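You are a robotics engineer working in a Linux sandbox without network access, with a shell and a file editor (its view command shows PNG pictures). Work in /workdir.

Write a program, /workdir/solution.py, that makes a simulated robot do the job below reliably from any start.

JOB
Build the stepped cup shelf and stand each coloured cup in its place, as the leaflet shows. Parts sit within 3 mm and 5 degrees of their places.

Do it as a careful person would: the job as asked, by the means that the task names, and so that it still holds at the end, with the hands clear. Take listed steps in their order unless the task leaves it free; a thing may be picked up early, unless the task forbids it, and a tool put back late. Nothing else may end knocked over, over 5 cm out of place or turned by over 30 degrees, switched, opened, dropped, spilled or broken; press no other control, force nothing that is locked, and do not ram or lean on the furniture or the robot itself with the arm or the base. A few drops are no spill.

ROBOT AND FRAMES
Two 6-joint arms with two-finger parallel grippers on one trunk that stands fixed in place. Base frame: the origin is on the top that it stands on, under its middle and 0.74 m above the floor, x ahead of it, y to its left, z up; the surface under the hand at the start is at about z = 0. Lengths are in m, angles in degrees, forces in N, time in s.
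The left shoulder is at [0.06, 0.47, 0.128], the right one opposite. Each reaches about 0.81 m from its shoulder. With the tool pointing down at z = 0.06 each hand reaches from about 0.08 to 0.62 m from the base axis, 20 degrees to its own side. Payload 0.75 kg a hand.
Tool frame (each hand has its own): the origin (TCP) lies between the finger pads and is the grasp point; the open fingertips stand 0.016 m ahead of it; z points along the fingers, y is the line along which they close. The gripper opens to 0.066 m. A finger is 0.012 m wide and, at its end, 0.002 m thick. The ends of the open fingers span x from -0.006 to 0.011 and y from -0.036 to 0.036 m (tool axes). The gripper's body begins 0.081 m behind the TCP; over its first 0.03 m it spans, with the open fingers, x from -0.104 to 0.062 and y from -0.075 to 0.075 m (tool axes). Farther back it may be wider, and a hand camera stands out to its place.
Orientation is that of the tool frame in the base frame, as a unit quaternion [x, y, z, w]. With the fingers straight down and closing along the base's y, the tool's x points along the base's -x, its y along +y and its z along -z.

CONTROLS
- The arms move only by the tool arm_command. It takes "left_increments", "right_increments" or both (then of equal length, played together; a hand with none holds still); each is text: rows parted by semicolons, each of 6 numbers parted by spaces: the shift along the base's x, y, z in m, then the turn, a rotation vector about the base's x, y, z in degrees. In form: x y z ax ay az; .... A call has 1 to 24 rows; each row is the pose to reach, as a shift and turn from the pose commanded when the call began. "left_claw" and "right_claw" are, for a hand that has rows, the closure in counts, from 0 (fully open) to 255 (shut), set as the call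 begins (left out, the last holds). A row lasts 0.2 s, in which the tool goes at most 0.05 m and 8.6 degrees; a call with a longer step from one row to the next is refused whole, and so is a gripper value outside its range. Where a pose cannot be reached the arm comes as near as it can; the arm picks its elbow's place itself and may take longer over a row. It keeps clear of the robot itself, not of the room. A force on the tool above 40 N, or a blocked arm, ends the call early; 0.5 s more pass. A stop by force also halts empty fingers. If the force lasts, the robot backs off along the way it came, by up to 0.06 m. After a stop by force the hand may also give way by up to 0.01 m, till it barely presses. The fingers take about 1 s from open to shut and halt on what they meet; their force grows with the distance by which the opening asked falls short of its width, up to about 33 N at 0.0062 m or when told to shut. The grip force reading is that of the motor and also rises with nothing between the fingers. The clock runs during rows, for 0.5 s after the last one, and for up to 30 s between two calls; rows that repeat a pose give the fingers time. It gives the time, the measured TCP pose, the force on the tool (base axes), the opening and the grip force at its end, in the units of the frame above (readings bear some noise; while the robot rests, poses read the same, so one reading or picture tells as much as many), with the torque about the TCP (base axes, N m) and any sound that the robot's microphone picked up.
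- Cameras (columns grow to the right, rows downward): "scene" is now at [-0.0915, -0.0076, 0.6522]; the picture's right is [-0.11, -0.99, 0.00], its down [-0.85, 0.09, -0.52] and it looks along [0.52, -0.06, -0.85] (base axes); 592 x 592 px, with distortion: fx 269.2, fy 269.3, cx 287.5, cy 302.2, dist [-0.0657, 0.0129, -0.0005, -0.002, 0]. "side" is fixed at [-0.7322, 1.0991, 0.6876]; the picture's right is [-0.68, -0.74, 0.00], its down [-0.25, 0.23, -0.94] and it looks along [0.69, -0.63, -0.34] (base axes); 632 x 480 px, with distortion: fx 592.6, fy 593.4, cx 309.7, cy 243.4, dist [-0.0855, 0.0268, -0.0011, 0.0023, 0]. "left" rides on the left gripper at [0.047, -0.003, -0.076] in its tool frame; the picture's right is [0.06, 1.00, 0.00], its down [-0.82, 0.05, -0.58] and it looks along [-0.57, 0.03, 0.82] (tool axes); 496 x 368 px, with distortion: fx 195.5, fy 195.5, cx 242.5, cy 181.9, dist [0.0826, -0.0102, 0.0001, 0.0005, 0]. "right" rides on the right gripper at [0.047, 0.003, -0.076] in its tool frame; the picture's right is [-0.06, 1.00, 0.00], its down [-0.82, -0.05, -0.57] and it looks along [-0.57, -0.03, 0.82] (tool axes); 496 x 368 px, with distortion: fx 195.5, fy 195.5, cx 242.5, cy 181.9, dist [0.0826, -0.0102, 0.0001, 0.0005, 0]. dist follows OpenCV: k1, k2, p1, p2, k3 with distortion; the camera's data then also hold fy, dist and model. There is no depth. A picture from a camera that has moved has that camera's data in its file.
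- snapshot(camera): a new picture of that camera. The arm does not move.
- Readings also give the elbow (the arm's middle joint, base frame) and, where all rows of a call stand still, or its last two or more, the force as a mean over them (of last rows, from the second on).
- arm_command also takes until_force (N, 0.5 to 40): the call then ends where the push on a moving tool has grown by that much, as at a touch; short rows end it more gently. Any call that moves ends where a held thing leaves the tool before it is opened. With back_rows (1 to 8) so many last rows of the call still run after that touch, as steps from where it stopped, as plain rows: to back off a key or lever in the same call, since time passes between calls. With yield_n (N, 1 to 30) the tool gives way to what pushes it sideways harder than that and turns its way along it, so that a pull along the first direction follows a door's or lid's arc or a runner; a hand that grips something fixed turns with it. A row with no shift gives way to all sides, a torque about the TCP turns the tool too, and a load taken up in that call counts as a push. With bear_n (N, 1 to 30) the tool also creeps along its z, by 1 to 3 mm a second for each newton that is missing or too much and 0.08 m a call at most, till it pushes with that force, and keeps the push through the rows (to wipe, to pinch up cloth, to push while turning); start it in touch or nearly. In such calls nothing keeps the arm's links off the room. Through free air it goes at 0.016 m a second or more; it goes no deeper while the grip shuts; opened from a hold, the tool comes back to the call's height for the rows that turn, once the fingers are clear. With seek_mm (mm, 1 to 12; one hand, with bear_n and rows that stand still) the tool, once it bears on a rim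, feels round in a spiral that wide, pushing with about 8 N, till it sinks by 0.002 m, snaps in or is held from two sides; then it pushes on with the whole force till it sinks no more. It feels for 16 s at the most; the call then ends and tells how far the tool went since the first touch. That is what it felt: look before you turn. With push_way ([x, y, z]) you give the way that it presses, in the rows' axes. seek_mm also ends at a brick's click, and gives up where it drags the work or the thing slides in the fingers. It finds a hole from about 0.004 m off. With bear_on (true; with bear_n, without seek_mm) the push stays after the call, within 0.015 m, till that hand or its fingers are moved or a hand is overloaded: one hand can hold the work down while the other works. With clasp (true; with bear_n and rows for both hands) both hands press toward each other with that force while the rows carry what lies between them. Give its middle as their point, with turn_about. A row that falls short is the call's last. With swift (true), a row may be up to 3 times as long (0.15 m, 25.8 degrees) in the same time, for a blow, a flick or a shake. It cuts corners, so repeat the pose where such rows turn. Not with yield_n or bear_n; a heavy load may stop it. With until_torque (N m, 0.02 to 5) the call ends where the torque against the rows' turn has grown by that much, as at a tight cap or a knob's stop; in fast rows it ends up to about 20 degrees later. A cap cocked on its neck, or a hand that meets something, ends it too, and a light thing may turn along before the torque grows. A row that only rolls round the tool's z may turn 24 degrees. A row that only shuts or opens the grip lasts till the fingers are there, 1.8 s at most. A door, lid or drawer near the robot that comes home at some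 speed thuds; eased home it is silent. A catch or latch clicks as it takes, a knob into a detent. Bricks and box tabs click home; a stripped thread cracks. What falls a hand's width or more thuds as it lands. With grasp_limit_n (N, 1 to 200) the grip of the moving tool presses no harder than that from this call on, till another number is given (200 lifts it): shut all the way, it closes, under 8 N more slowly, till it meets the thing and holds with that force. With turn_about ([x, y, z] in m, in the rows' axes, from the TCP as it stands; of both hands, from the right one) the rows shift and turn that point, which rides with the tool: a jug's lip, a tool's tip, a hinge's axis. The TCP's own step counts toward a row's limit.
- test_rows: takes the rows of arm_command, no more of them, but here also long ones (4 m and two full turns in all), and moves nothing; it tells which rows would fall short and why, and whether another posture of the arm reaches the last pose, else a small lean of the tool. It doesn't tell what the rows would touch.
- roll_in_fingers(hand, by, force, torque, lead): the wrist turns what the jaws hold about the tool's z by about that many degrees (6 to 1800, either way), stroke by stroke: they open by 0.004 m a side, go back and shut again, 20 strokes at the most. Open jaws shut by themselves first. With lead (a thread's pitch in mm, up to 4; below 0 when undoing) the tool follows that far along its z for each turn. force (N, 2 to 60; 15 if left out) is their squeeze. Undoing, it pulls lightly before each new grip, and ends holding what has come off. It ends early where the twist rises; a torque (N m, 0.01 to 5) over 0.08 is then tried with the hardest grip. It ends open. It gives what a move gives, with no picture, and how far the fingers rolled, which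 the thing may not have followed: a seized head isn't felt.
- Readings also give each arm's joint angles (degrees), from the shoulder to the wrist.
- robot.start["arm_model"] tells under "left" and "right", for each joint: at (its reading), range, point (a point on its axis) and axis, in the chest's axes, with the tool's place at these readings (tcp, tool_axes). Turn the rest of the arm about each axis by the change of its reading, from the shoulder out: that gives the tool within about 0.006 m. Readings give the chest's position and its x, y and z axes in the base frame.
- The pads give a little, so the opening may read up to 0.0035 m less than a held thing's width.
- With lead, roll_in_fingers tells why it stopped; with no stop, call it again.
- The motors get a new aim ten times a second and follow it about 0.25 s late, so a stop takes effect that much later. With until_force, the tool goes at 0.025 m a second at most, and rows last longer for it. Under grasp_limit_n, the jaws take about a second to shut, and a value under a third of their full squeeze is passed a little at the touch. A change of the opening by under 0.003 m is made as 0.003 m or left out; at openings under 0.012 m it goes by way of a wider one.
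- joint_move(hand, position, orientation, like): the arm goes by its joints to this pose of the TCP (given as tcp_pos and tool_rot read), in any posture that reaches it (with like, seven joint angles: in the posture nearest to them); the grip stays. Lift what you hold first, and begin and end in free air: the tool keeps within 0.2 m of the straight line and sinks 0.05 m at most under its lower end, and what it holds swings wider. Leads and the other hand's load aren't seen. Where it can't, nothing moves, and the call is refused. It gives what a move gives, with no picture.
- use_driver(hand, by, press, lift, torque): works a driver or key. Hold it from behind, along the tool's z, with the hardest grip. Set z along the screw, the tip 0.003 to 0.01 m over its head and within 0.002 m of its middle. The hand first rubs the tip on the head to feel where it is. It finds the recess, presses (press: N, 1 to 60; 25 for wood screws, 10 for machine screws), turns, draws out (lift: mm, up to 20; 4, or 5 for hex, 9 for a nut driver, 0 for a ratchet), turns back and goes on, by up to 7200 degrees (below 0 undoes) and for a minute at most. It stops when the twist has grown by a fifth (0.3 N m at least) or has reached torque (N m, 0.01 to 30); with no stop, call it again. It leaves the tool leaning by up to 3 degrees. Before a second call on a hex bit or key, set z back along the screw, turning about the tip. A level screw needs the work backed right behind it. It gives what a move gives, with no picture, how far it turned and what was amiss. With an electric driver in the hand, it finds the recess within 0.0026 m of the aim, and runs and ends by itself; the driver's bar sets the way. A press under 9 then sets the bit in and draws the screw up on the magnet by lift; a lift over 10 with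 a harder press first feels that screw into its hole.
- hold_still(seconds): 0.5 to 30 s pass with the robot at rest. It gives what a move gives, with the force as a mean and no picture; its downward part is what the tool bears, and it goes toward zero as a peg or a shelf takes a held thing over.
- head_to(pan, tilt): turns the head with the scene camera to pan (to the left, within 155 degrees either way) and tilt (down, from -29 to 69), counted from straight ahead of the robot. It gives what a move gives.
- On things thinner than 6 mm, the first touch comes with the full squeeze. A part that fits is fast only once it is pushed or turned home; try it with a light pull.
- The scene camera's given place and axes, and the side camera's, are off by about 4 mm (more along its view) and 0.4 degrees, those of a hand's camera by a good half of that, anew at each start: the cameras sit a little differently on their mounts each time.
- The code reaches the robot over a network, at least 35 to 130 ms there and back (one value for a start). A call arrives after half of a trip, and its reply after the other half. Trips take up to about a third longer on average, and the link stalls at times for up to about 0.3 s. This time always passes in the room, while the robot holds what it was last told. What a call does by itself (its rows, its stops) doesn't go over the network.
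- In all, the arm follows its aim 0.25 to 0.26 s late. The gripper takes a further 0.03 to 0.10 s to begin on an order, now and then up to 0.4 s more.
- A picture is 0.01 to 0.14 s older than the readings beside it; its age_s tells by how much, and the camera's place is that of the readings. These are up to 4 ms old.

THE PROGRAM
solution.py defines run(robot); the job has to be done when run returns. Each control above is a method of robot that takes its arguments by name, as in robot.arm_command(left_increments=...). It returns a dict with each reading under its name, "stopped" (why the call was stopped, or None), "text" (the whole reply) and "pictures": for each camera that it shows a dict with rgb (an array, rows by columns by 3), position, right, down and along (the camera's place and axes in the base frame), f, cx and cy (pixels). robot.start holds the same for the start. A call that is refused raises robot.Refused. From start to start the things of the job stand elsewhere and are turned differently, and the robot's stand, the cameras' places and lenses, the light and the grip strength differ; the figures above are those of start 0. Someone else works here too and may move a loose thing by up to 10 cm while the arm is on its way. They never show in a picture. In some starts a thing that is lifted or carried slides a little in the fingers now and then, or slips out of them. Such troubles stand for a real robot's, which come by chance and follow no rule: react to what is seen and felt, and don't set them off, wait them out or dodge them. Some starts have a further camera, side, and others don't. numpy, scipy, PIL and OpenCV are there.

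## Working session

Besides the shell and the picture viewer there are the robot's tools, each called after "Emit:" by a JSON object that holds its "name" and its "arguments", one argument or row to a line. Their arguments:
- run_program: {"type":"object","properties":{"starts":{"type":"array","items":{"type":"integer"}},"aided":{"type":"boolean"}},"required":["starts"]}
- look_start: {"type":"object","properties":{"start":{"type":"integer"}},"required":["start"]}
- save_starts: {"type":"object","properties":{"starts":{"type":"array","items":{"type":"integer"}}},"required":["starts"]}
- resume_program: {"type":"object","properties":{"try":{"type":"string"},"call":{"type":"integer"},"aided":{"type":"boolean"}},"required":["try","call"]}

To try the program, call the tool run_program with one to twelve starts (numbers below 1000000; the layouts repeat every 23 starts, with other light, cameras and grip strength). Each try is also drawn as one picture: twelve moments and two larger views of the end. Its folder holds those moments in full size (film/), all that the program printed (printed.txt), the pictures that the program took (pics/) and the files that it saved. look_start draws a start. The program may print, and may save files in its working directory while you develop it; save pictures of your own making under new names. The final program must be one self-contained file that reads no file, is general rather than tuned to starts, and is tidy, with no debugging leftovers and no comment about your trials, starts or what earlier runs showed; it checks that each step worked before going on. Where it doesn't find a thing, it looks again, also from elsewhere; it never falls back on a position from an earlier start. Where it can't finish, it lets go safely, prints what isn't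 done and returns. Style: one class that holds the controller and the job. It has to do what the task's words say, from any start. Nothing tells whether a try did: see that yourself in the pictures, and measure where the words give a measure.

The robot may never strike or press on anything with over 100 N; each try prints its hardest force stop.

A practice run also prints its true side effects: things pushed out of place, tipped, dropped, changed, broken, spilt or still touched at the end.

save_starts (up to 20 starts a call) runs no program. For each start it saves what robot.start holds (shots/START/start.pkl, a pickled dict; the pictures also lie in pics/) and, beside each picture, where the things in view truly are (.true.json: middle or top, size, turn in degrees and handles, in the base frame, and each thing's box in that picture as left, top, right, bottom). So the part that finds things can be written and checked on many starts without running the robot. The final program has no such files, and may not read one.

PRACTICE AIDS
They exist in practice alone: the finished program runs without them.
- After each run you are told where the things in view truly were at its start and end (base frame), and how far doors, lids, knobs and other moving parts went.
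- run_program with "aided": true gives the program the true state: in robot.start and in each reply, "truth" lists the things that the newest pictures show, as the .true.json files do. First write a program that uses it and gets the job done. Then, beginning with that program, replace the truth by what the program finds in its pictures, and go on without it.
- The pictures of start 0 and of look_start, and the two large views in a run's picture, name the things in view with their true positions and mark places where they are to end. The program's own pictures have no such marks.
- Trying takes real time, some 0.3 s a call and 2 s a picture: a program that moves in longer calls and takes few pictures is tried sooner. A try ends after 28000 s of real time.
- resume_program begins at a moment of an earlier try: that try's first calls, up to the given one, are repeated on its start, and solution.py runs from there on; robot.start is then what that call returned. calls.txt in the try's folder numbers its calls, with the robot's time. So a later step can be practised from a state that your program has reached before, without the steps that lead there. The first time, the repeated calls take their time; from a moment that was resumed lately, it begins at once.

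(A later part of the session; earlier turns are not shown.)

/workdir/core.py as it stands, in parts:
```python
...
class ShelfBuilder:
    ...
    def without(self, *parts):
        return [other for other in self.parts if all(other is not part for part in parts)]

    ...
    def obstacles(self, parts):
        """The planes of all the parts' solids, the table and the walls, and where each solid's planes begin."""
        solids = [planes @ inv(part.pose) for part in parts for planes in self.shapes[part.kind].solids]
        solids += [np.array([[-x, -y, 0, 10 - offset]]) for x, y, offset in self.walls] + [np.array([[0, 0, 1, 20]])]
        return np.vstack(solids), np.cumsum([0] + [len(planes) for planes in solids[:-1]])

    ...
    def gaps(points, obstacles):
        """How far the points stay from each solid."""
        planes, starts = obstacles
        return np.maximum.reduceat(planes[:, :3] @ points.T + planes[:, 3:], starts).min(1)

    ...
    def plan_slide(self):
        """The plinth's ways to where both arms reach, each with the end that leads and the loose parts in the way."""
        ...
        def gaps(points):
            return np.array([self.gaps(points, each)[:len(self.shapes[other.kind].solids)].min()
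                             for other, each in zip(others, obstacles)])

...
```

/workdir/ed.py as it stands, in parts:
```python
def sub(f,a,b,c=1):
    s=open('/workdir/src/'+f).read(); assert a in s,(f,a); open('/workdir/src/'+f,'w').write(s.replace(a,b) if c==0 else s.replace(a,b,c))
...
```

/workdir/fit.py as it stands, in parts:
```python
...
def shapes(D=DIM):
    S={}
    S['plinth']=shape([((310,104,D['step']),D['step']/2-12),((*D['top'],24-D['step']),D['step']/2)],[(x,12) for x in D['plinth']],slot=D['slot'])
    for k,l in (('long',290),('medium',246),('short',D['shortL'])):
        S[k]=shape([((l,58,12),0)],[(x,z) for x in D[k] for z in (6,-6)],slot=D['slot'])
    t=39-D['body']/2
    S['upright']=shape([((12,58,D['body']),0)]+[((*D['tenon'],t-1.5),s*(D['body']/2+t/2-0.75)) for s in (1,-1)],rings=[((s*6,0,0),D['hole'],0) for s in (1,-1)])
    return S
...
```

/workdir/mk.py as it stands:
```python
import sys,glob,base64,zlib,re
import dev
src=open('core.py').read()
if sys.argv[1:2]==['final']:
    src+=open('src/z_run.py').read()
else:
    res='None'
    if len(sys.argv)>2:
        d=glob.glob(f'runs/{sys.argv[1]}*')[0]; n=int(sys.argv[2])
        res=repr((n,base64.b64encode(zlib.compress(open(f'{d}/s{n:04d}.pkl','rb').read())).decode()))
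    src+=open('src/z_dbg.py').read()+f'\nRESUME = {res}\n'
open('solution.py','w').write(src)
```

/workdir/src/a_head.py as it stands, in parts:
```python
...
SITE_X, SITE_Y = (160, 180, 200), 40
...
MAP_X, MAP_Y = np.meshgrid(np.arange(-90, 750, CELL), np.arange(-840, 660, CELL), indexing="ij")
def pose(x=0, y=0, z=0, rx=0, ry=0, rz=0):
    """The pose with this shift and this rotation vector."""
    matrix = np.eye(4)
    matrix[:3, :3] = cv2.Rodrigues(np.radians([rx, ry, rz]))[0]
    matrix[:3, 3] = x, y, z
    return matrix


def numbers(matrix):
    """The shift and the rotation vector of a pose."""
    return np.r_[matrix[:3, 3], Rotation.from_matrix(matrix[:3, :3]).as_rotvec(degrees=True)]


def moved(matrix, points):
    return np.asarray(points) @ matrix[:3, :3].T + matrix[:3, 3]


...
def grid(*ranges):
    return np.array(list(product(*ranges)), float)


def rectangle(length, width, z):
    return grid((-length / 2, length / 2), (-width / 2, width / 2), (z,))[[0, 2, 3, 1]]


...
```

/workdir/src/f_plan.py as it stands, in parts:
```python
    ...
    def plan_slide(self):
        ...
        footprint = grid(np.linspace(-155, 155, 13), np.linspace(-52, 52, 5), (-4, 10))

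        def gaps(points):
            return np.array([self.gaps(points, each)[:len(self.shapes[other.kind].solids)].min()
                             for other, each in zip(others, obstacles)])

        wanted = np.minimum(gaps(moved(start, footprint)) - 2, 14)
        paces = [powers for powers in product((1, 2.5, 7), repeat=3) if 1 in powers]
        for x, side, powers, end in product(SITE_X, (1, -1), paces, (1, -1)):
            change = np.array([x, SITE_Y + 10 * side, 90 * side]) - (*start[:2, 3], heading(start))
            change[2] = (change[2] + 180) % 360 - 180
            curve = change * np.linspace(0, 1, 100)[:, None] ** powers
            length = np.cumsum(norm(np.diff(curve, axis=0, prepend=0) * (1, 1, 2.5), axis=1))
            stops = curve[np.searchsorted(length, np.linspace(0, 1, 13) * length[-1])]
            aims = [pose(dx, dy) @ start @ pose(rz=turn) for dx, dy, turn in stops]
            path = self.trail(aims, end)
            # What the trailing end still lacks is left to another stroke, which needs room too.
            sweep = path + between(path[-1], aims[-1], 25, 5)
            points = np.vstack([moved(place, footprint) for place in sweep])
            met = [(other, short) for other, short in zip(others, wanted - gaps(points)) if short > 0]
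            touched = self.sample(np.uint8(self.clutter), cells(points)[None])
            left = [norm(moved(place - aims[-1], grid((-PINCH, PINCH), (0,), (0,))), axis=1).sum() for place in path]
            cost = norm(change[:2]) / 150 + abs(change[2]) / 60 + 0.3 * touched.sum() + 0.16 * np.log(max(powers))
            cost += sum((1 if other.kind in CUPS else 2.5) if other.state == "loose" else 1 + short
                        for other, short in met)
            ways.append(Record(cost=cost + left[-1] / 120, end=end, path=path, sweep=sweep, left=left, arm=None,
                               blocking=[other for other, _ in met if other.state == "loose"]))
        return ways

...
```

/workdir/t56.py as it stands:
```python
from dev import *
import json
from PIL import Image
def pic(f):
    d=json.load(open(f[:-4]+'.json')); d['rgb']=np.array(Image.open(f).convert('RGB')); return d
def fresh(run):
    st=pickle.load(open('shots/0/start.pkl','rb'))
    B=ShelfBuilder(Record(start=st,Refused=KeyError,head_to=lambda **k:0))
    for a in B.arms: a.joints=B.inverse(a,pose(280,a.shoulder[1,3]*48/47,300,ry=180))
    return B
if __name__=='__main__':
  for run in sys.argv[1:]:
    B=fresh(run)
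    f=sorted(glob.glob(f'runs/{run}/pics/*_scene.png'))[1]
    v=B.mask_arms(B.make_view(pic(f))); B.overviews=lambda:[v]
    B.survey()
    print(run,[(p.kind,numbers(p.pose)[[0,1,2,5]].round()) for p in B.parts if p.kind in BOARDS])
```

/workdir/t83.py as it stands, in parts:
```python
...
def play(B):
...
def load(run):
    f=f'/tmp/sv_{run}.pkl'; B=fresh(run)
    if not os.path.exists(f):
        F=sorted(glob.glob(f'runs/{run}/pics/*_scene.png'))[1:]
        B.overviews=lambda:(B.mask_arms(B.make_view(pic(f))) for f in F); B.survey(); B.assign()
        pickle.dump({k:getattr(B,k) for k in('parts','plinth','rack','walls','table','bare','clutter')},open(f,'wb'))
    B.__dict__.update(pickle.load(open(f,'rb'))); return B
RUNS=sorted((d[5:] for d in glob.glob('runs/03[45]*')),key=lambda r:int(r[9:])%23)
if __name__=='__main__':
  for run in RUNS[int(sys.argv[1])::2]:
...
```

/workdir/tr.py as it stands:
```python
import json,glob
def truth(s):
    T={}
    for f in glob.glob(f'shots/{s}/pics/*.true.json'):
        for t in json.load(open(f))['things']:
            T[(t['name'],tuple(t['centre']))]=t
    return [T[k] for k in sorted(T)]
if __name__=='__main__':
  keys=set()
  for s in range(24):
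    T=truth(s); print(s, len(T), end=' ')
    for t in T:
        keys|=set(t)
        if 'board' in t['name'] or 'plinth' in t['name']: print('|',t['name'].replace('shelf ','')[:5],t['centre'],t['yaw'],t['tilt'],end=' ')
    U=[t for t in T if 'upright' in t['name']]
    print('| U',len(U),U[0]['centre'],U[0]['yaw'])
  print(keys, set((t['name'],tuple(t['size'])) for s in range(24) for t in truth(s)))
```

```bash
cd /workdir && export OMP_NUM_THREADS=1 OPENBLAS_NUM_THREADS=1 && cat dev.py | head -30; grep -n "post" src/*.py; (python3 t83.py 0 > /tmp/o0.txt 2>&1 &) ; python3 t83.py 1 > /tmp/o1.txt 2>&1; sleep 20; cat /tmp/o0.txt /tmp/o1.txt
```

```text
import glob,pickle,sys,time,os
src=''.join(open(f).read() for f in sorted(glob.glob('/workdir/src/[a-y]_*.py')))
if open('/workdir/core.py').read()!=src: open(f'/workdir/core{os.getpid()}','w').write(src); os.replace(f'/workdir/core{os.getpid()}','/workdir/core.py')
from core import *
np.set_printoptions(precision=2,suppress=True,linewidth=200)
from tr import truth
def survey(s):
    run=glob.glob(f'runs/01[12]_start{s}')[0]; st,log=pickle.load(open(run+'/log.pkl','rb'))
    return st,[r for n,k,r,c in log if n=='snapshot']
def read(r,h):
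    T=pose(*np.array(r[h+'_tcp_pos'])*1000); T[:3,:3]=Rotation.from_quat(r[h+'_tool_rot']).as_matrix(); return T
def draw(v,f,s=2,gamma=0.7):
    im=cv2.resize((255*(v.image/255.)**gamma).astype(np.uint8),None,fx=s,fy=s,interpolation=cv2.INTER_CUBIC)
    for e in ([] if f is None else [x.edge for x in f] if isinstance(f,list) else [f.edge]):
      for p,g in zip(e.pixels,e.votes/e.weight):
        cv2.circle(im,tuple(((p+0.5)*s*4-2).round().astype(int)),4,(0,255,0) if g>0.25 else (0,120,255),-1,cv2.LINE_AA,2)
    return im[:,:,::-1].copy()
def sheet(I,cols,f):
    I=I+[0*I[0]]*(-len(I)%cols); cv2.imwrite(f,np.vstack([np.hstack(I[i:i+cols]) for i in range(0,len(I),cols)]))
src/b_init.py:10:                      for kind, x, y in (("post", 0, 0), ("foot", 60, 470), ("foot", 60, -470))]
src/c_vision.py:61:        shapes["post"] = self.shape(None, [np.vstack([drum(53, 42), ring(44, 58)]),
src/e_arm.py:152:        postures = [self.solve(arm, pose(z=lift) @ tool) for lift in lifts]
src/e_arm.py:153:        ease = min(1, *(self.slack(joints) / 15 for joints in postures))
src/e_arm.py:155:            ease = min(ease, *((self.clearance(arm, joints, points, obstacles) - 2) / 15 for joints in postures))
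src/e_arm.py:185:            self.permits[key] = "robot's body" not in answer and "no clear posture" not in answer
 0
   new g w L>13(tw1) R>13(tw0) => 199 30 -90 16s
 2
   new S b y L>13(tw0) => 225 32 -80 17s
 4
   new b r w L>13(tw0) R>13(tw0) => 199 30 -90 18s
 6
   new S y w R>13(tw1 HIT post -12) L>13(tw0) => 181 30 -90 23s
 8
   new L y w R>13(tw1) L>13(tw0) => 181 50 90 16s
10
   new g y w L>13(tw0) => 200 30 -90 18s
12
   new y L>13(tw0) => 160 50 90 8s
13
   new g R>11(tw1) R>13(tw1) => 173 30 -87 16s
15
   new r g y R>13(tw0) L>13(tw0) => 199 50 90 20s
17
   new b R>13(tw0) L>13(tw0) => 199 30 -90 10s
19
   new g L>13(tw1) R>13(tw0) => 199 50 90 8s
21
   new S w R>13(tw0) L>13(tw0) => 199 30 -90 14s
 1
   new L w L>13(tw0) R>13(tw0) => 199 30 -90 16s
 3
   new S b L>13(tw0) R>13(tw0) => 199 30 -90 17s
 5
   new b L>13(tw1) => 180 50 90 8s
 7
   new L r w w L>13(tw0) R>13(tw0) => 159 30 -90 23s
 9
   new L>13(tw0) => 200 30 -90 3s
11
   new g y L>13(tw0) => 180 50 90 13s
13
   new g L>13(tw1) R>13(tw0) => 179 30 -90 12s
14
   new S R>13(tw0) L>13(tw0) => 199 30 -90 13s
16
   new R>13(tw0) => 200 50 90 3s
18
   new g y w R>11(tw1) R>13(tw0) => 180 30 -90 30s
20
   new L b y R>13(tw0) L>13(tw0) => 180 30 -90 19s
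22
   new L r g y L>13(tw0) => 205 30 -88 22s
```

```bash
cd /workdir && export OMP_NUM_THREADS=1 OPENBLAS_NUM_THREADS=1 && cat > t84.py <<'E'
# draw the top view of a layout with the planned slide
from t83 import *
def topview(B,paths,f):
    s=0.9; im=np.full((760,1100,3),255,np.uint8)
    px=lambda P:np.c_[550-s*P[:,1],620-s*P[:,0]].round().astype(np.int32)
    cl=np.c_[MAP_X[B.clutter],MAP_Y[B.clutter]]
    for p in px(cl): cv2.circle(im,tuple(map(int,p)),2,(200,200,255),-1)
    for o in B.parts:
        for piece in B.shapes[o.kind].pieces[:1]:
            cv2.polylines(im,[cv2.convexHull(px(moved(o.pose,piece)))],True,(0,0,0),1)
        if o.kind!='upright': cv2.putText(im,o.kind,tuple(map(int,px(o.pose[None,:3,3])[0])),0,0.4,(255,0,0))
    for k,path in enumerate(paths):
        for P in path: cv2.polylines(im,[px(moved(P,rectangle(310,104,0)))],True,[(0,160,0),(0,0,255),(255,0,255)][k%3],1)
    cv2.imwrite(f,im)
if __name__=='__main__':
    run=[r for r in RUNS if int(r[9:])%23==int(sys.argv[1])][0]; B=load(run)
    print(numbers(B.plinth.pose))
    ways=sorted(B.plan_slide(),key=lambda w:w.cost)
    for w in ways[:14]: print('%.2f'%w.cost,w.end,numbers(w.sweep[-1])[[0,1,5]],'left %.0f'%w.left[-1],[o.kind for o in w.blocking])
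    P=[]; old=B.plinth.pose
    import t83
    sl=t83.slide
    def rec(B,path,a):
        out,tw=sl(B,path,a); P.append(out[::4]+out[-1:]); return out,tw
    t83.slide=rec
    topview(B,[],'v/a.png'); print(play(B)); topview(B,P,'v/b.png')
    cv2.imwrite('v/m.png',np.hstack([cv2.imread('v/a.png')[:,150:950],cv2.imread('v/b.png')[:,150:950]]))
E
python3 t84.py 6; sed -n 58,66p src/c_vision.py
```

```text
[233.02  -9.3   12.     0.     0.   -12.82]
5.74 -1 [160.  30. -90.] left 191 ['yellow', 'white']
7.32 -1 [160.  30. -90.] left 201 ['yellow', 'white']
8.21 -1 [160.  30. -90.] left 186 ['yellow', 'white']
8.52 -1 [160.  30. -90.] left 195 ['yellow', 'white']
8.65 -1 [160.  30. -90.] left 197 ['yellow', 'white']
8.67 -1 [160.  30. -90.] left 183 ['yellow', 'white']
8.85 -1 [160.  30. -90.] left 186 ['yellow', 'white']
9.33 -1 [160.  30. -90.] left 205 ['yellow', 'white']
10.96 -1 [160.  30. -90.] left 208 ['yellow', 'white']
11.25 -1 [180.  30. -90.] left 178 ['yellow', 'white']
11.56 -1 [160.  30. -90.] left 209 ['yellow', 'white']
11.63 -1 [180.  30. -90.] left 180 ['yellow', 'white']
11.69 -1 [180.  30. -90.] left 176 ['yellow', 'white']
11.97 -1 [180.  30. -90.] left 180 ['yellow', 'white']
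S y w R>13(tw1 HIT post -12) L>13(tw0) => 181 30 -90
        shapes["leaflet"] = self.shape("white", [np.vstack([sheet, grid((160,), (-210, 210), (0, 262))])],
                                       [(sheet[i - 1], sheet[i], PLAIN) for i in range(4)])
        shapes["rack"] = self.shape(None, [grid((-102, 102), (-87, 87), (-8, 8))])
        shapes["post"] = self.shape(None, [np.vstack([drum(53, 42), ring(44, 58)]),
                                           np.vstack([drum(36, 70), ring(30, 450) - (105, 0, 0)])])
        shapes["foot"] = self.shape(None, [drum(108, 20), drum(70, 90), drum(48, 150)])
        return shapes

    # ------------------------------------------------------------------ pictures
```

View /workdir/v/m.png

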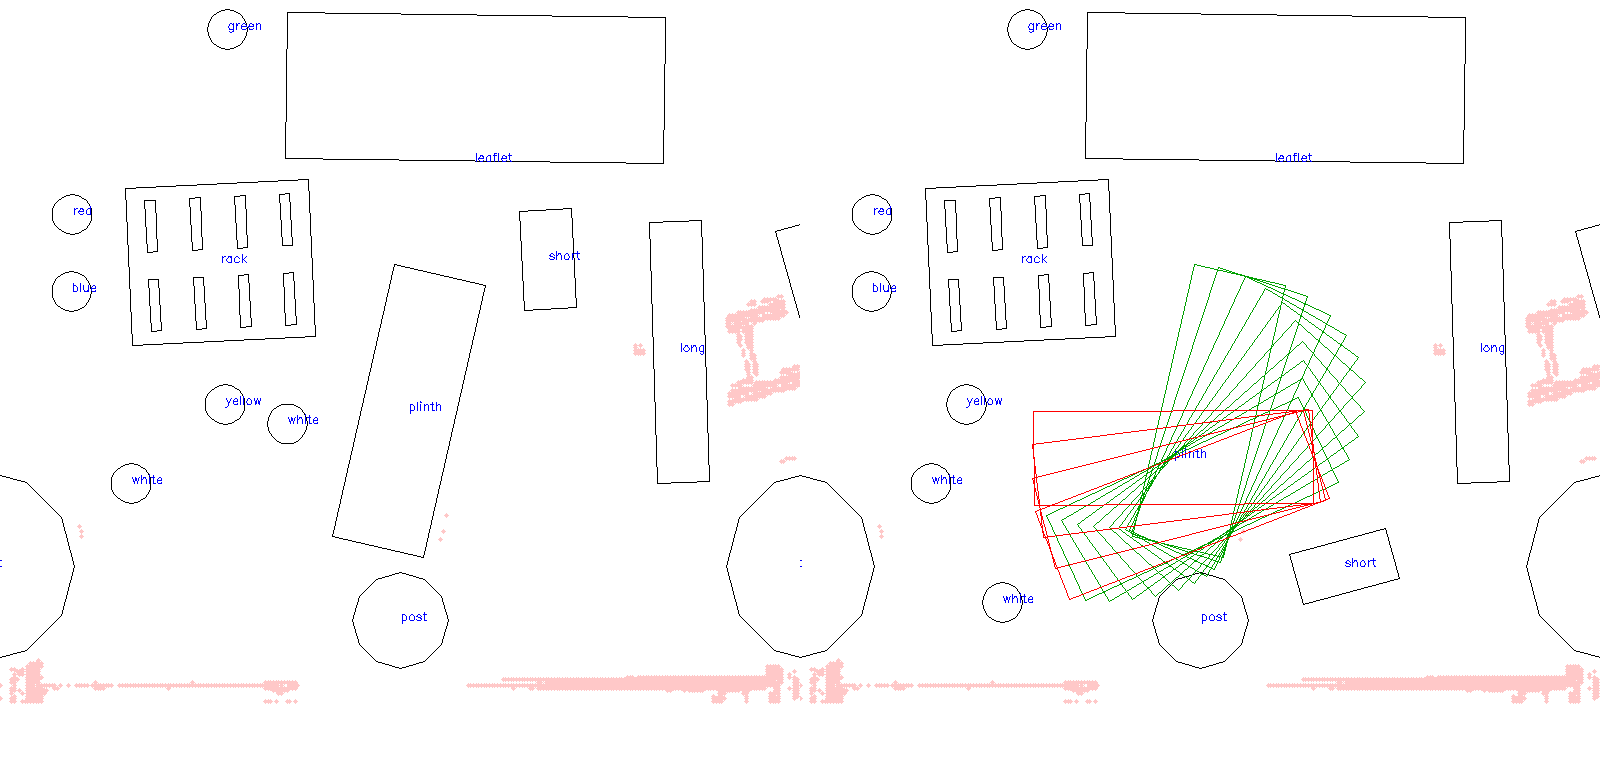

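```bash
cd /workdir && export OMP_NUM_THREADS=1 OPENBLAS_NUM_THREADS=1 && cat > e1.py <<'E'
from ed import *
sub('f_plan.py','''        for x, side, powers, end in product(SITE_X, (1, -1), paces, (1, -1)):
''','''        shares = np.linspace(0, 1, 100)[:, None]
        for x, side, powers, bow, end in product(SITE_X, (1, -1), paces, (0, 40), (1, -1)):
''')
sub('f_plan.py','''            curve = change * np.linspace(0, 1, 100)[:, None] ** powers
''','''            curve = change * shares ** powers + np.sin(np.pi * shares) * (bow, 0, 0)
''')
sub('f_plan.py','''            cost = norm(change[:2]) / 150 + abs(change[2]) / 60 + 0.3 * touched.sum() + 0.16 * np.log(max(powers))
''','''            cost = (norm(change[:2]) + bow) / 150 + abs(change[2]) / 60 + 0.3 * touched.sum() + np.log(max(powers)) / 6
''')
E
python3 e1.py; python3 t84.py 6 | tail -1; (python3 t83.py 0 > /tmp/o0.txt 2>&1 &) ; python3 t83.py 1 > /tmp/o1.txt 2>&1; sleep 25; cat /tmp/o0.txt /tmp/o1.txt | paste - - 
```

```text
y w R>13(tw0) L>13(tw0) => 161 30 -90
 0	   new g w L>13(tw1) R>13(tw0) => 199 30 -90 34s
 2	   new S b y L>13(tw0) => 225 32 -80 43s
 4	   new b r w L>13(tw0) R>13(tw0) => 199 30 -90 46s
 6	   new y w R>13(tw0) L>13(tw0) => 161 30 -90 34s
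 8	   new L y w R>13(tw0) => 155 50 92 39s
10	   new g y w L>13(tw0) => 200 30 -90 50s
12	   new y L>13(tw0) => 160 50 90 18s
13	   new g R>11(tw1) R>13(tw1) => 173 30 -87 41s
15	   new r g y R>13(tw0) L>13(tw0) => 199 50 90 53s
17	   new b R>13(tw0) L>13(tw0) => 199 30 -90 29s
19	   new g L>13(tw1) R>13(tw0) => 199 50 90 21s
21	   new S w R>13(tw0) L>13(tw0) => 199 30 -90 38s
 1	   new L w L>13(tw0) R>13(tw0) => 199 30 -90 43s
 3	   new S b L>13(tw0) R>13(tw0) => 199 30 -90 47s
 5	   new b L>13(tw1) => 180 50 90 17s
 7	   new L r w w L>13(tw0) R>13(tw0) => 159 30 -90 62s
 9	   new L>13(tw0) => 200 30 -90 10s
11	   new g y L>13(tw0) => 180 50 90 38s
13	   new g L>13(tw1) R>13(tw0) => 179 30 -90 27s
14	   new S R>13(tw0) L>13(tw0) => 199 30 -90 43s
16	   new R>13(tw0) => 200 50 90 11s
18	   new g y w R>11(tw1) R>13(tw0) => 180 30 -90 72s
20	   new L b y R>13(tw0) L>13(tw0) => 180 30 -90 45s
22	   new L r g y L>13(tw0) => 205 30 -88 48s
```

View /workdir/v/m.png

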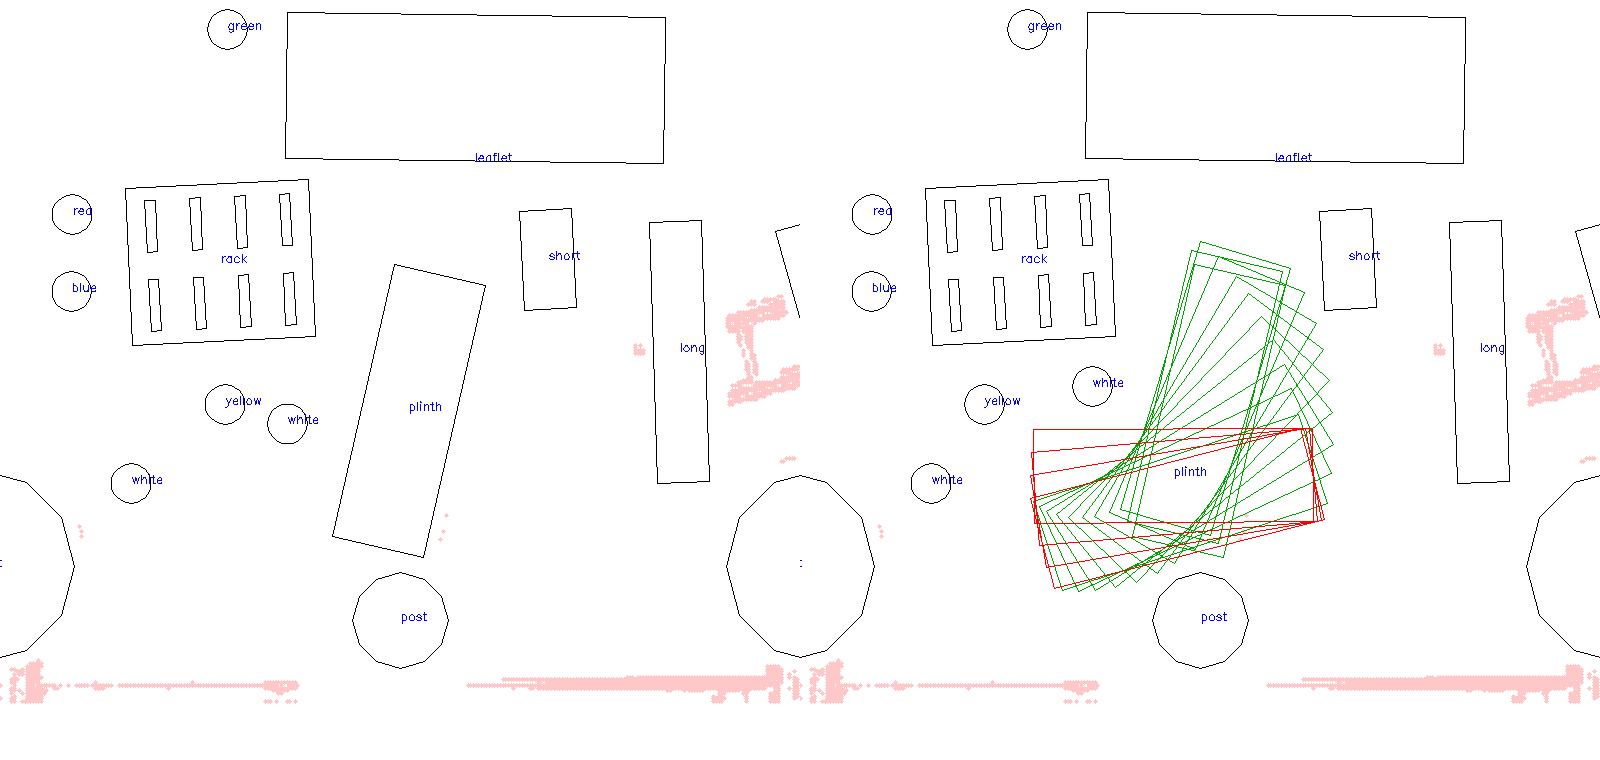

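```bash
cd /workdir && export OMP_NUM_THREADS=1 OPENBLAS_NUM_THREADS=1 && cat > t85.py <<'E'
from t83 import *
foot=grid(np.linspace(-155,155,32),np.linspace(-52,52,11),(-4,10))
for run in RUNS[int(sys.argv[1])::2]:
    lay=int(run[9:])%23; rng=np.random.default_rng(lay+100*int(sys.argv[2])); B=load(run)
    for _ in range(300):
        a=rng.uniform(0,7); r=rng.uniform(40,100)
        P=pose(r*np.cos(a),r*np.sin(a))@B.plinth.pose@pose(rz=rng.uniform(-25,25))
        if B.gaps(moved(P,foot),B.obstacles(B.without(B.plinth)))[:-1].min()>8: break
    else: print(lay,'no room'); continue
    o='%2d %s'%(lay,numbers(P)[[0,1,5]].round())
    for old in (1,0):
        B=load(run); B.plinth.pose=P; t=time.time()
        if old: B.__class__=core_old.ShelfBuilder
        o+=('\n   old ' if old else '\n   new ')+play(B)+' %.0fs'%(time.time()-t)
    print(o,flush=True)
E
(python3 t85.py 0 1 > /tmp/o0.txt 2>&1 &) ; timeout 570 python3 t85.py 1 1 > /tmp/o1.txt 2>&1; cat /tmp/o0.txt /tmp/o1.txt
```

```text
 0 [330. -82.  -8.]
   old w L>13(tw16 HIT green 1) R>13(tw0 HIT green 1) => 199 30 -90 4s
   new b w R>13(tw0) L>13(tw0) => 161 30 -90 30s
 2 [ 390. -105.  -69.]
   old S b y L>13(tw12) => 189 33 -78 15s
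   new S b y R>13(tw0) => 164 30 -91 43s
 4 [ 297.  -30. -110.]
   old r w L>13(tw8) => 163 30 -89 8s
   new r w L>13(tw0) => 173 31 -85 31s
 6 [267.  13.  -3.]
   old y w L>13(tw20) R>13(tw0) => 199 30 -90 7s
   new y w R>13(tw1) L>13(tw0) => 161 30 -90 34s
 8 [ 327.    6. -174.]
   old L y L>13(tw19 HIT red -8) R>13(tw0 HIT red -8) => 199 50 90 8s
   new L r y L>13(tw2) => 148 30 -95 32s
10 [314. -77. -66.]
   old g y w R>13(tw2) => 200 30 -90 8s
   new g w L>13(tw0) => 221 32 -82 29s
12 [ 242. -129.  102.]
   old y R>13(tw0) => 160 50 90 3s
   new y L>13(tw0) => 160 50 90 16s
13 [220. -58. -14.]
   old g y R>6(tw18 HIT post -12) L>13(tw20 HIT post -5) R>13(tw8) => 180 49 82 6s
   new g y R>5(tw0) L>13(tw2) R>13(tw0) => 161 50 90 71s
15 [326. -25.  97.]
   old r g y L>13(tw15) R>13(tw0) => 199 50 90 12s
   new r g y R>13(tw0) L>13(tw0) => 199 50 90 47s
17 [345.  39. -81.]
   old b L>13(tw19) R>13(tw0) => 199 30 -90 4s
   new b R>13(tw0) L>13(tw0) => 199 30 -90 32s
 1 [389. -37. -68.]
   old L w L>13(tw15) R>13(tw0) => 199 30 -90 6s
   new L w R>13(tw0) L>13(tw0) => 199 30 -90 35s
 3 [320. -74. -75.]
   old S b L>13(tw6) => 216 31 -84 7s
   new S b R>13(tw0) => 201 30 -90 29s
 5 [ 219. -183.   19.]
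   old b R>13(tw17 HIT yellow -8) => 190 50 86 4s
   new b R>9(tw1) R>13(tw0) => 180 50 90 58s
 7 [ 326. -119.  -90.]
   old L r w w L>13(tw4) => 171 30 -86 10s
   new L r w w L>13(tw0) => 197 31 -83 62s
 9 [227. -97. -95.]
   old L>13(tw0) => 200 30 -90 1s
   new R>13(tw0) => 200 30 -90 8s
11 [ 124. -111.   78.]
   old g y L>13(tw0) => 160 50 90 6s
   new g y L>13(tw0) => 160 50 90 31s
13 [214. -49. -13.]
   old g y R>6(tw18 HIT post -20) L>13(tw20 HIT post -22) R>13(tw0 HIT post -18) => 161 50 90 7s
   new g y R>5(tw0) L>13(tw1) R>13(tw0) => 181 50 90 47s
14 [373. -24. -95.]
   old S L>13(tw12) R>13(tw0) => 199 30 -90 5s
   new S L>13(tw0) R>13(tw0) => 179 30 -90 35s
16 [163.   2.  87.]
   old L>13(tw0) => 160 50 90 1s
   new R>13(tw0) => 160 50 90 8s
18 [ 335. -125.   -8.]
   old w L>13(tw9) => 193 31 -85 4s
   new w R>13(tw0) => 160 30 -90 13s
20 no room
22 [ 402. -145.  -97.]
   old L r g y R>13(tw20) => 200 30 -90 10s
   new L r g y L>13(tw0) => 204 30 -88 60s
```

```bash
cd /workdir && tail -7 /tmp/o0.txt; cat t79.py; echo ------; cat t80.py; echo -----; cat t81.py; echo ----; cat t77.py; echo ----; cat t65.py; python3 mk.py; python3 -c "
for l in (0,6,8,13,18,19,2,5): print(l,[s for s in range(200,230) if s%23==l][0],end='; ')"
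```

```text
   new g y R>5(tw0) L>13(tw2) R>13(tw0) => 161 50 90 71s
15 [326. -25.  97.]
   old r g y L>13(tw15) R>13(tw0) => 199 50 90 12s
   new r g y R>13(tw0) L>13(tw0) => 199 50 90 47s
17 [345.  39. -81.]
   old b L>13(tw19) R>13(tw0) => 199 30 -90 4s
   new b R>13(tw0) L>13(tw0) => 199 30 -90 32s
from dev import *
def P(T):
    t=[t for t in T or [] if 'plinth' in t['name']]
    return (np.r_[np.array(t[0]['centre'])*1000,t[0]['yaw']]) if t else None
def cups(T): return np.array([t['centre'] for t in T if 'cup' in t['name']])*1000
for d in sorted(glob.glob('runs/02[5-9]*')+glob.glob('runs/030*')):
    if not os.path.exists(d+'/calls.pkl'): continue
    C=pickle.load(open(d+'/calls.pkl','rb'))
    for i,(n,name,k,r) in enumerate(C):
        h=[x[:-5] for x in k if x.endswith('_claw') and k[x]==round(255*(1-19.5/66))]
        if not h: continue
        h=h[0]
        j=next((j for j in range(i,min(i+16,len(C))) if C[j][2].get(h+'_claw')==255),None)
        e=next((j for j in range(i,min(i+20,len(C))) if C[j][2].get(h+'_claw')==round(255*(1-17/66))),None)
        if j is None or e is None: print(d[5:],'aborted'); continue
        T0,T1=read(C[j][3],h),read(C[e-1][3],h)
        before=next((P(c[3].get('truth')) for c in C[j::-1] if P(c[3].get('truth')) is not None),None)
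        after=next((P(c[3].get('truth')) for c in C[e:] if c[1]=='snapshot' and P(c[3].get('truth')) is not None),None)
        turn=heading(T1@inv(T0))
        s=f"{d[5:]} {h[0]} w0 {C[j][3][h+'_width']*1e3:.1f} w1 {C[e-1][3][h+'_width']*1e3:.1f} w2 {C[e][3][h+'_width']*1e3:.1f} shift {norm((T1-T0)[:2,3]):.0f} turn {turn:.0f}"
        if before is not None and after is not None:
            exp=T1@inv(T0)@pose(*before[:3],rz=before[3])
            s+=f" true turn {(after[3]-before[3]+180)%360-180:.0f} off {norm(exp[:2,3]-after[:2]):.0f}"
        print(s,'STOP' if any(c[3].get('stopped') for c in C[j:e+3]) else '')
------
from dev import *
# true positions of things before a drag and their first true position after it
def things(T): return [(t['name'].split()[1][:3] if 'cup' in t['name'] else t['name'][:4],np.array(t['centre'])*1000,t['yaw'],t['tilt']) for t in T or [] if 'plinth' not in t['name']]
def P(T):
    t=[t for t in T or [] if 'plinth' in t['name']]
    return pose(*np.array(t[0]['centre'])*1000,rz=t[0]['yaw']) if t else None
for d in sorted(glob.glob('runs/02[5-9]*')+glob.glob('runs/030*')):
    if not os.path.exists(d+'/calls.pkl'): continue
    C=pickle.load(open(d+'/calls.pkl','rb'))
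    for i,(n,name,k,r) in enumerate(C):
        h=[x[:-5] for x in k if x.endswith('_claw') and k[x]==round(255*(1-19.5/66))]
        if not h: continue
        h=h[0]
        e=next((j for j in range(i,min(i+20,len(C))) if C[j][2].get(h+'_claw')==round(255*(1-17/66))),None)
        if e is None: continue
        B=[]
        for c in C[:i][::-1]:
            if c[1]=='snapshot': B+=things(c[3].get('truth'))
        A=[];Pl=None
        for c in C[e:]:
            if c[1]=='snapshot':
                A+=things(c[3].get('truth')); Pl=P(c[3].get('truth')) if Pl is None else Pl
            if any(x.endswith('_claw') and c[2][x]==255 for x in c[2]): break
        if Pl is None: continue
        out=set()
        for nm,p,y,t in A:
            b=[q for q in B if q[0]==nm]
            if not b: continue
            q=min(b,key=lambda q:norm(q[1]-p)); dd=norm(q[1]-p)
            loc=np.abs(moved(inv(Pl),p)[:2])-(155,52); gap=norm(np.maximum(loc,0))
            if 1.5<dd<70 and gap<90: out.add(f'{nm} moved {dd:.0f} gap {gap:.0f} tilt {t}')
            elif nm=='cup' and gap<30: out.add(f'near cup gap {gap:.0f}')
        if out: print(d[5:],n,out)
-----
from dev import *
def P(T):
    t=[t for t in T or [] if 'plinth' in t['name']]
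    return (np.r_[np.array(t[0]['centre'])*1000,t[0]['yaw']]) if t else None
def drags(pattern):
  D=[]
  for d in sorted(sum((glob.glob(p) for p in pattern),[])):
    if not os.path.exists(d+'/calls.pkl'): continue
    C=pickle.load(open(d+'/calls.pkl','rb'))
    for i,(n,name,k,r) in enumerate(C):
        h=[x[:-5] for x in k if x.endswith('_claw') and k[x]==round(255*(1-19.5/66))]
        if not h: continue
        h=h[0]
        j=next((j for j in range(i,min(i+16,len(C))) if C[j][2].get(h+'_claw')==255),None)
        if j is None: continue
        e=next((q for q in range(j+1,min(j+10,len(C))) if h+'_claw' in C[q][2]),None)
        if e is None or any(c[3].get('stopped') for c in C[j:e]): continue
        before=next((P(c[3].get('truth')) for c in C[j::-1] if P(c[3].get('truth')) is not None),None)
        after=next((P(c[3].get('truth')) for c in C[e:] if c[1]=='snapshot' and P(c[3].get('truth')) is not None),None)
        if before is None or after is None: continue
        T0,T1=read(C[j][3],h),read(C[e-1][3],h)
        path=[np.zeros(3)]
        for c in C[j+1:e-1]:
            R=np.array([[float(x) for x in row.split()] for row in c[2][h+'_increments'].split(';')])
            base=path[-1]; path+=[base+(1000*r[0],1000*r[1],r[5]) for r in R]
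        path=np.array(path); got=np.r_[(T1-T0)[:2,3],heading(T1@inv(T0))]
        path+=(got-path[-1])*np.linspace(0,1,len(path))[:,None]
        a=143*np.sign(moved(inv(pose(*before[:3],rz=before[3])),T0[:3,3])[0])
        D.append(Record(name=d[5:],path=path,a=a,yaw=before[3],twist=(after[3]-before[3]-got[2]+180)%360-180,dw=1e3*(C[e-1][3][h+'_width']-C[j][3][h+'_width']),hand=h,f=C[j][3][h+'_grasp_force']))
  return D
def sim(d,rho,c):
    yaw=np.radians(d.yaw); a=d.a
    for p,q in zip(d.path,d.path[1:]):
        dx,dy=(q-p)[:2]; u=dx*np.cos(yaw)+dy*np.sin(yaw); w=-dx*np.sin(yaw)+dy*np.cos(yaw)
        want=np.radians(d.yaw+q[2])-yaw
        turns=np.linspace(want,a*w/(a*a+rho*rho),200); vy=w-a*turns
        tq=(rho*rho*turns-a*vy)/(np.sqrt(u*u+vy*vy+(rho*turns)**2)+1e-9)
        yaw+=turns[np.argmax(np.abs(tq)<=c)]
    return np.degrees(yaw)-d.yaw-d.path[-1,2]
if __name__=='__main__':
    D=drags(['runs/02[5-9]*','runs/030*']); T=np.array([d.twist for d in D]); res=[]
    for rho in (60,80,100,120,140,163):
        row=[]
        for c in (70,85,100,110,120,130,140):
            e=np.array([sim(d,rho,c) for d in D])-T; row.append(np.sqrt((e**2).mean())); res.append((row[-1],rho,c))
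        print(rho,np.array(row))
    _,rho,c=min(res); print(len(D),'rms of twist itself %.1f'%np.sqrt((T**2).mean()),rho,c)
    print(' '.join('%s:%.0f/%.0f'%(d.name.split('t')[-1],d.twist,sim(d,rho,c)) for d in D))
----
from dev import *
# start: plinth x y yaw; wood x y z ...; cups x y z ...
D={161:("198 44 -85","209 -66 120 210 -88 52 195 73 52 198 43 86 186 175 52 197 51 188 190 131 188 198 43 154 200 23 120 188 153 120","191 124 39 194 92 243 193 88 107 205 -21 107 204 -21 175"),
162:("202 30 -91","201 -80 120 200 -102 52 202 60 52 202 30 86 204 162 52 203 38 188 204 118 188 203 29 154 202 10 120 204 140 120","203 112 39 201 -21 39 202 75 107 201 -35 107 201 -35 175"),
163:("214 27 -86","221 -83 120 223 -105 52 212 57 52 214 27 86 204 159 52 213 34 188 207 114 188 213 26 154 215 7 120 206 136 120","208 108 39 216 -24 39 210 72 107 218 -38 107 218 -38 175"),
164:("213 37 -86","206 124 188 214 16 120 221 -95 52 213 36 86 204 168 52 211 44 188 220 -74 120 212 36 154 205 146 120 211 66 52","208 117 39 209 84 243 210 81 107 218 -28 107 217 -29 175"),
165:("180 30 -82","184 10 120 199 -101 52 176 59 52 181 30 86 162 160 52 179 37 188 168 117 188 181 29 154 197 -79 120 165 138 120","169 111 39 188 -21 39 175 74 107 190 -33 107 189 -35 175"),
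166:("181 47 90","181 66 120 182 179 52 181 17 52 181 46 86 180 -85 52 181 38 188 181 -42 188 181 46 154 181 156 120 181 -64 120","180 -34 39 181 -2 243 180 1 107 181 111 107 182 111 175"),
167:("198 30 -91","196 -80 120 196 -102 52 199 60 52 198 30 86 201 162 52 199 38 188 201 118 188 199 30 154 198 10 120 200 140 120","200 112 39 200 78 243 199 75 107 197 -36 107 199 -35 175"),
168:("199 30 -90","199 -81 120 199 -102 52 200 60 52 200 29 86 200 162 52 200 37 188 201 118 188 200 29 154 200 10 120 201 140 120","200 112 39 200 78 243 200 75 107 200 -36 107 200 -34 175"),
169:("204 47 88","201 -42 188 204 66 120 203 17 52 204 46 86 200 -85 52 203 38 188 207 156 120 204 46 154 200 -64 120 208 179 52","202 -34 39 202 -2 243 203 1 107 206 113 107 206 111 175"),
170:("194 29 -88","198 -81 120 188 139 120 192 59 52 193 29 86 188 161 52 192 36 188 189 117 188 193 29 154 194 9 120 199 -103 52","191 110 39 195 -22 39 191 73 107 197 -36 107 195 -36 175"),
171:("187 27 -89","190 -84 120 190 -106 52 186 56 52 187 26 86 184 158 52 187 34 188 185 114 188 187 26 154 188 6 120 184 136 120","185 108 39 188 -25 39 186 72 107 189 -40 107 189 -40 175"),
174:("180 30 -84","170 117 188 181 10 120 193 -101 52 179 30 86 167 161 52 178 38 188 190 -80 120 179 30 154 168 139 120 177 60 52","171 111 39 184 -21 39 175 74 107 186 -36 107 186 -34 175")}
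def report(D):
    S=np.array([ShelfBuilder.seat(i)[:3,3] for i in range(17)])
    for s,(p,w,c) in D.items():
        p,w,c=(np.array(x.split(),float) for x in (p,w,c))
        def E(P,X): return np.array([norm(moved(inv(P),x)-S,axis=1).min() for x in X.reshape(-1,3)])
        P=min((pose(p[0],p[1],12,rz=p[2]+a) for a in np.arange(-.5,.51,.1)),key=lambda P:(E(P,w)**2).sum())
        print(s,'wood %.1f cups %.1f'%(E(P,w).max(),E(P,c).max()))
if __name__=='__main__': report(D)
----
import glob,sys,cv2,numpy as np
I=[]
for d in sorted(glob.glob(f'runs/{sys.argv[1]}*')):
    f=sorted(glob.glob(d+'/film/*.png'))[-1]; im=cv2.imread(f); h=im.shape[0]
    o=(im.shape[1]-h)//2; im=im[int(.43*h):int(.72*h),o+int(.24*h):o+int(.58*h)]
    im=cv2.resize((255*(im/255.)**.7).astype(np.uint8),(400,340),interpolation=cv2.INTER_CUBIC); cv2.putText(im,d.split('start')[1],(5,22),0,.7,(255,0,255),2); I.append(im)
I+=[0*I[0]]*(-len(I)%4); cv2.imwrite('v/m.png',np.vstack([np.hstack(I[i:i+4]) for i in range(0,len(I),4)]))
0 207; 6 213; 8 215; 13 220; 18 202; 19 203; 2 209; 5 212; 
```

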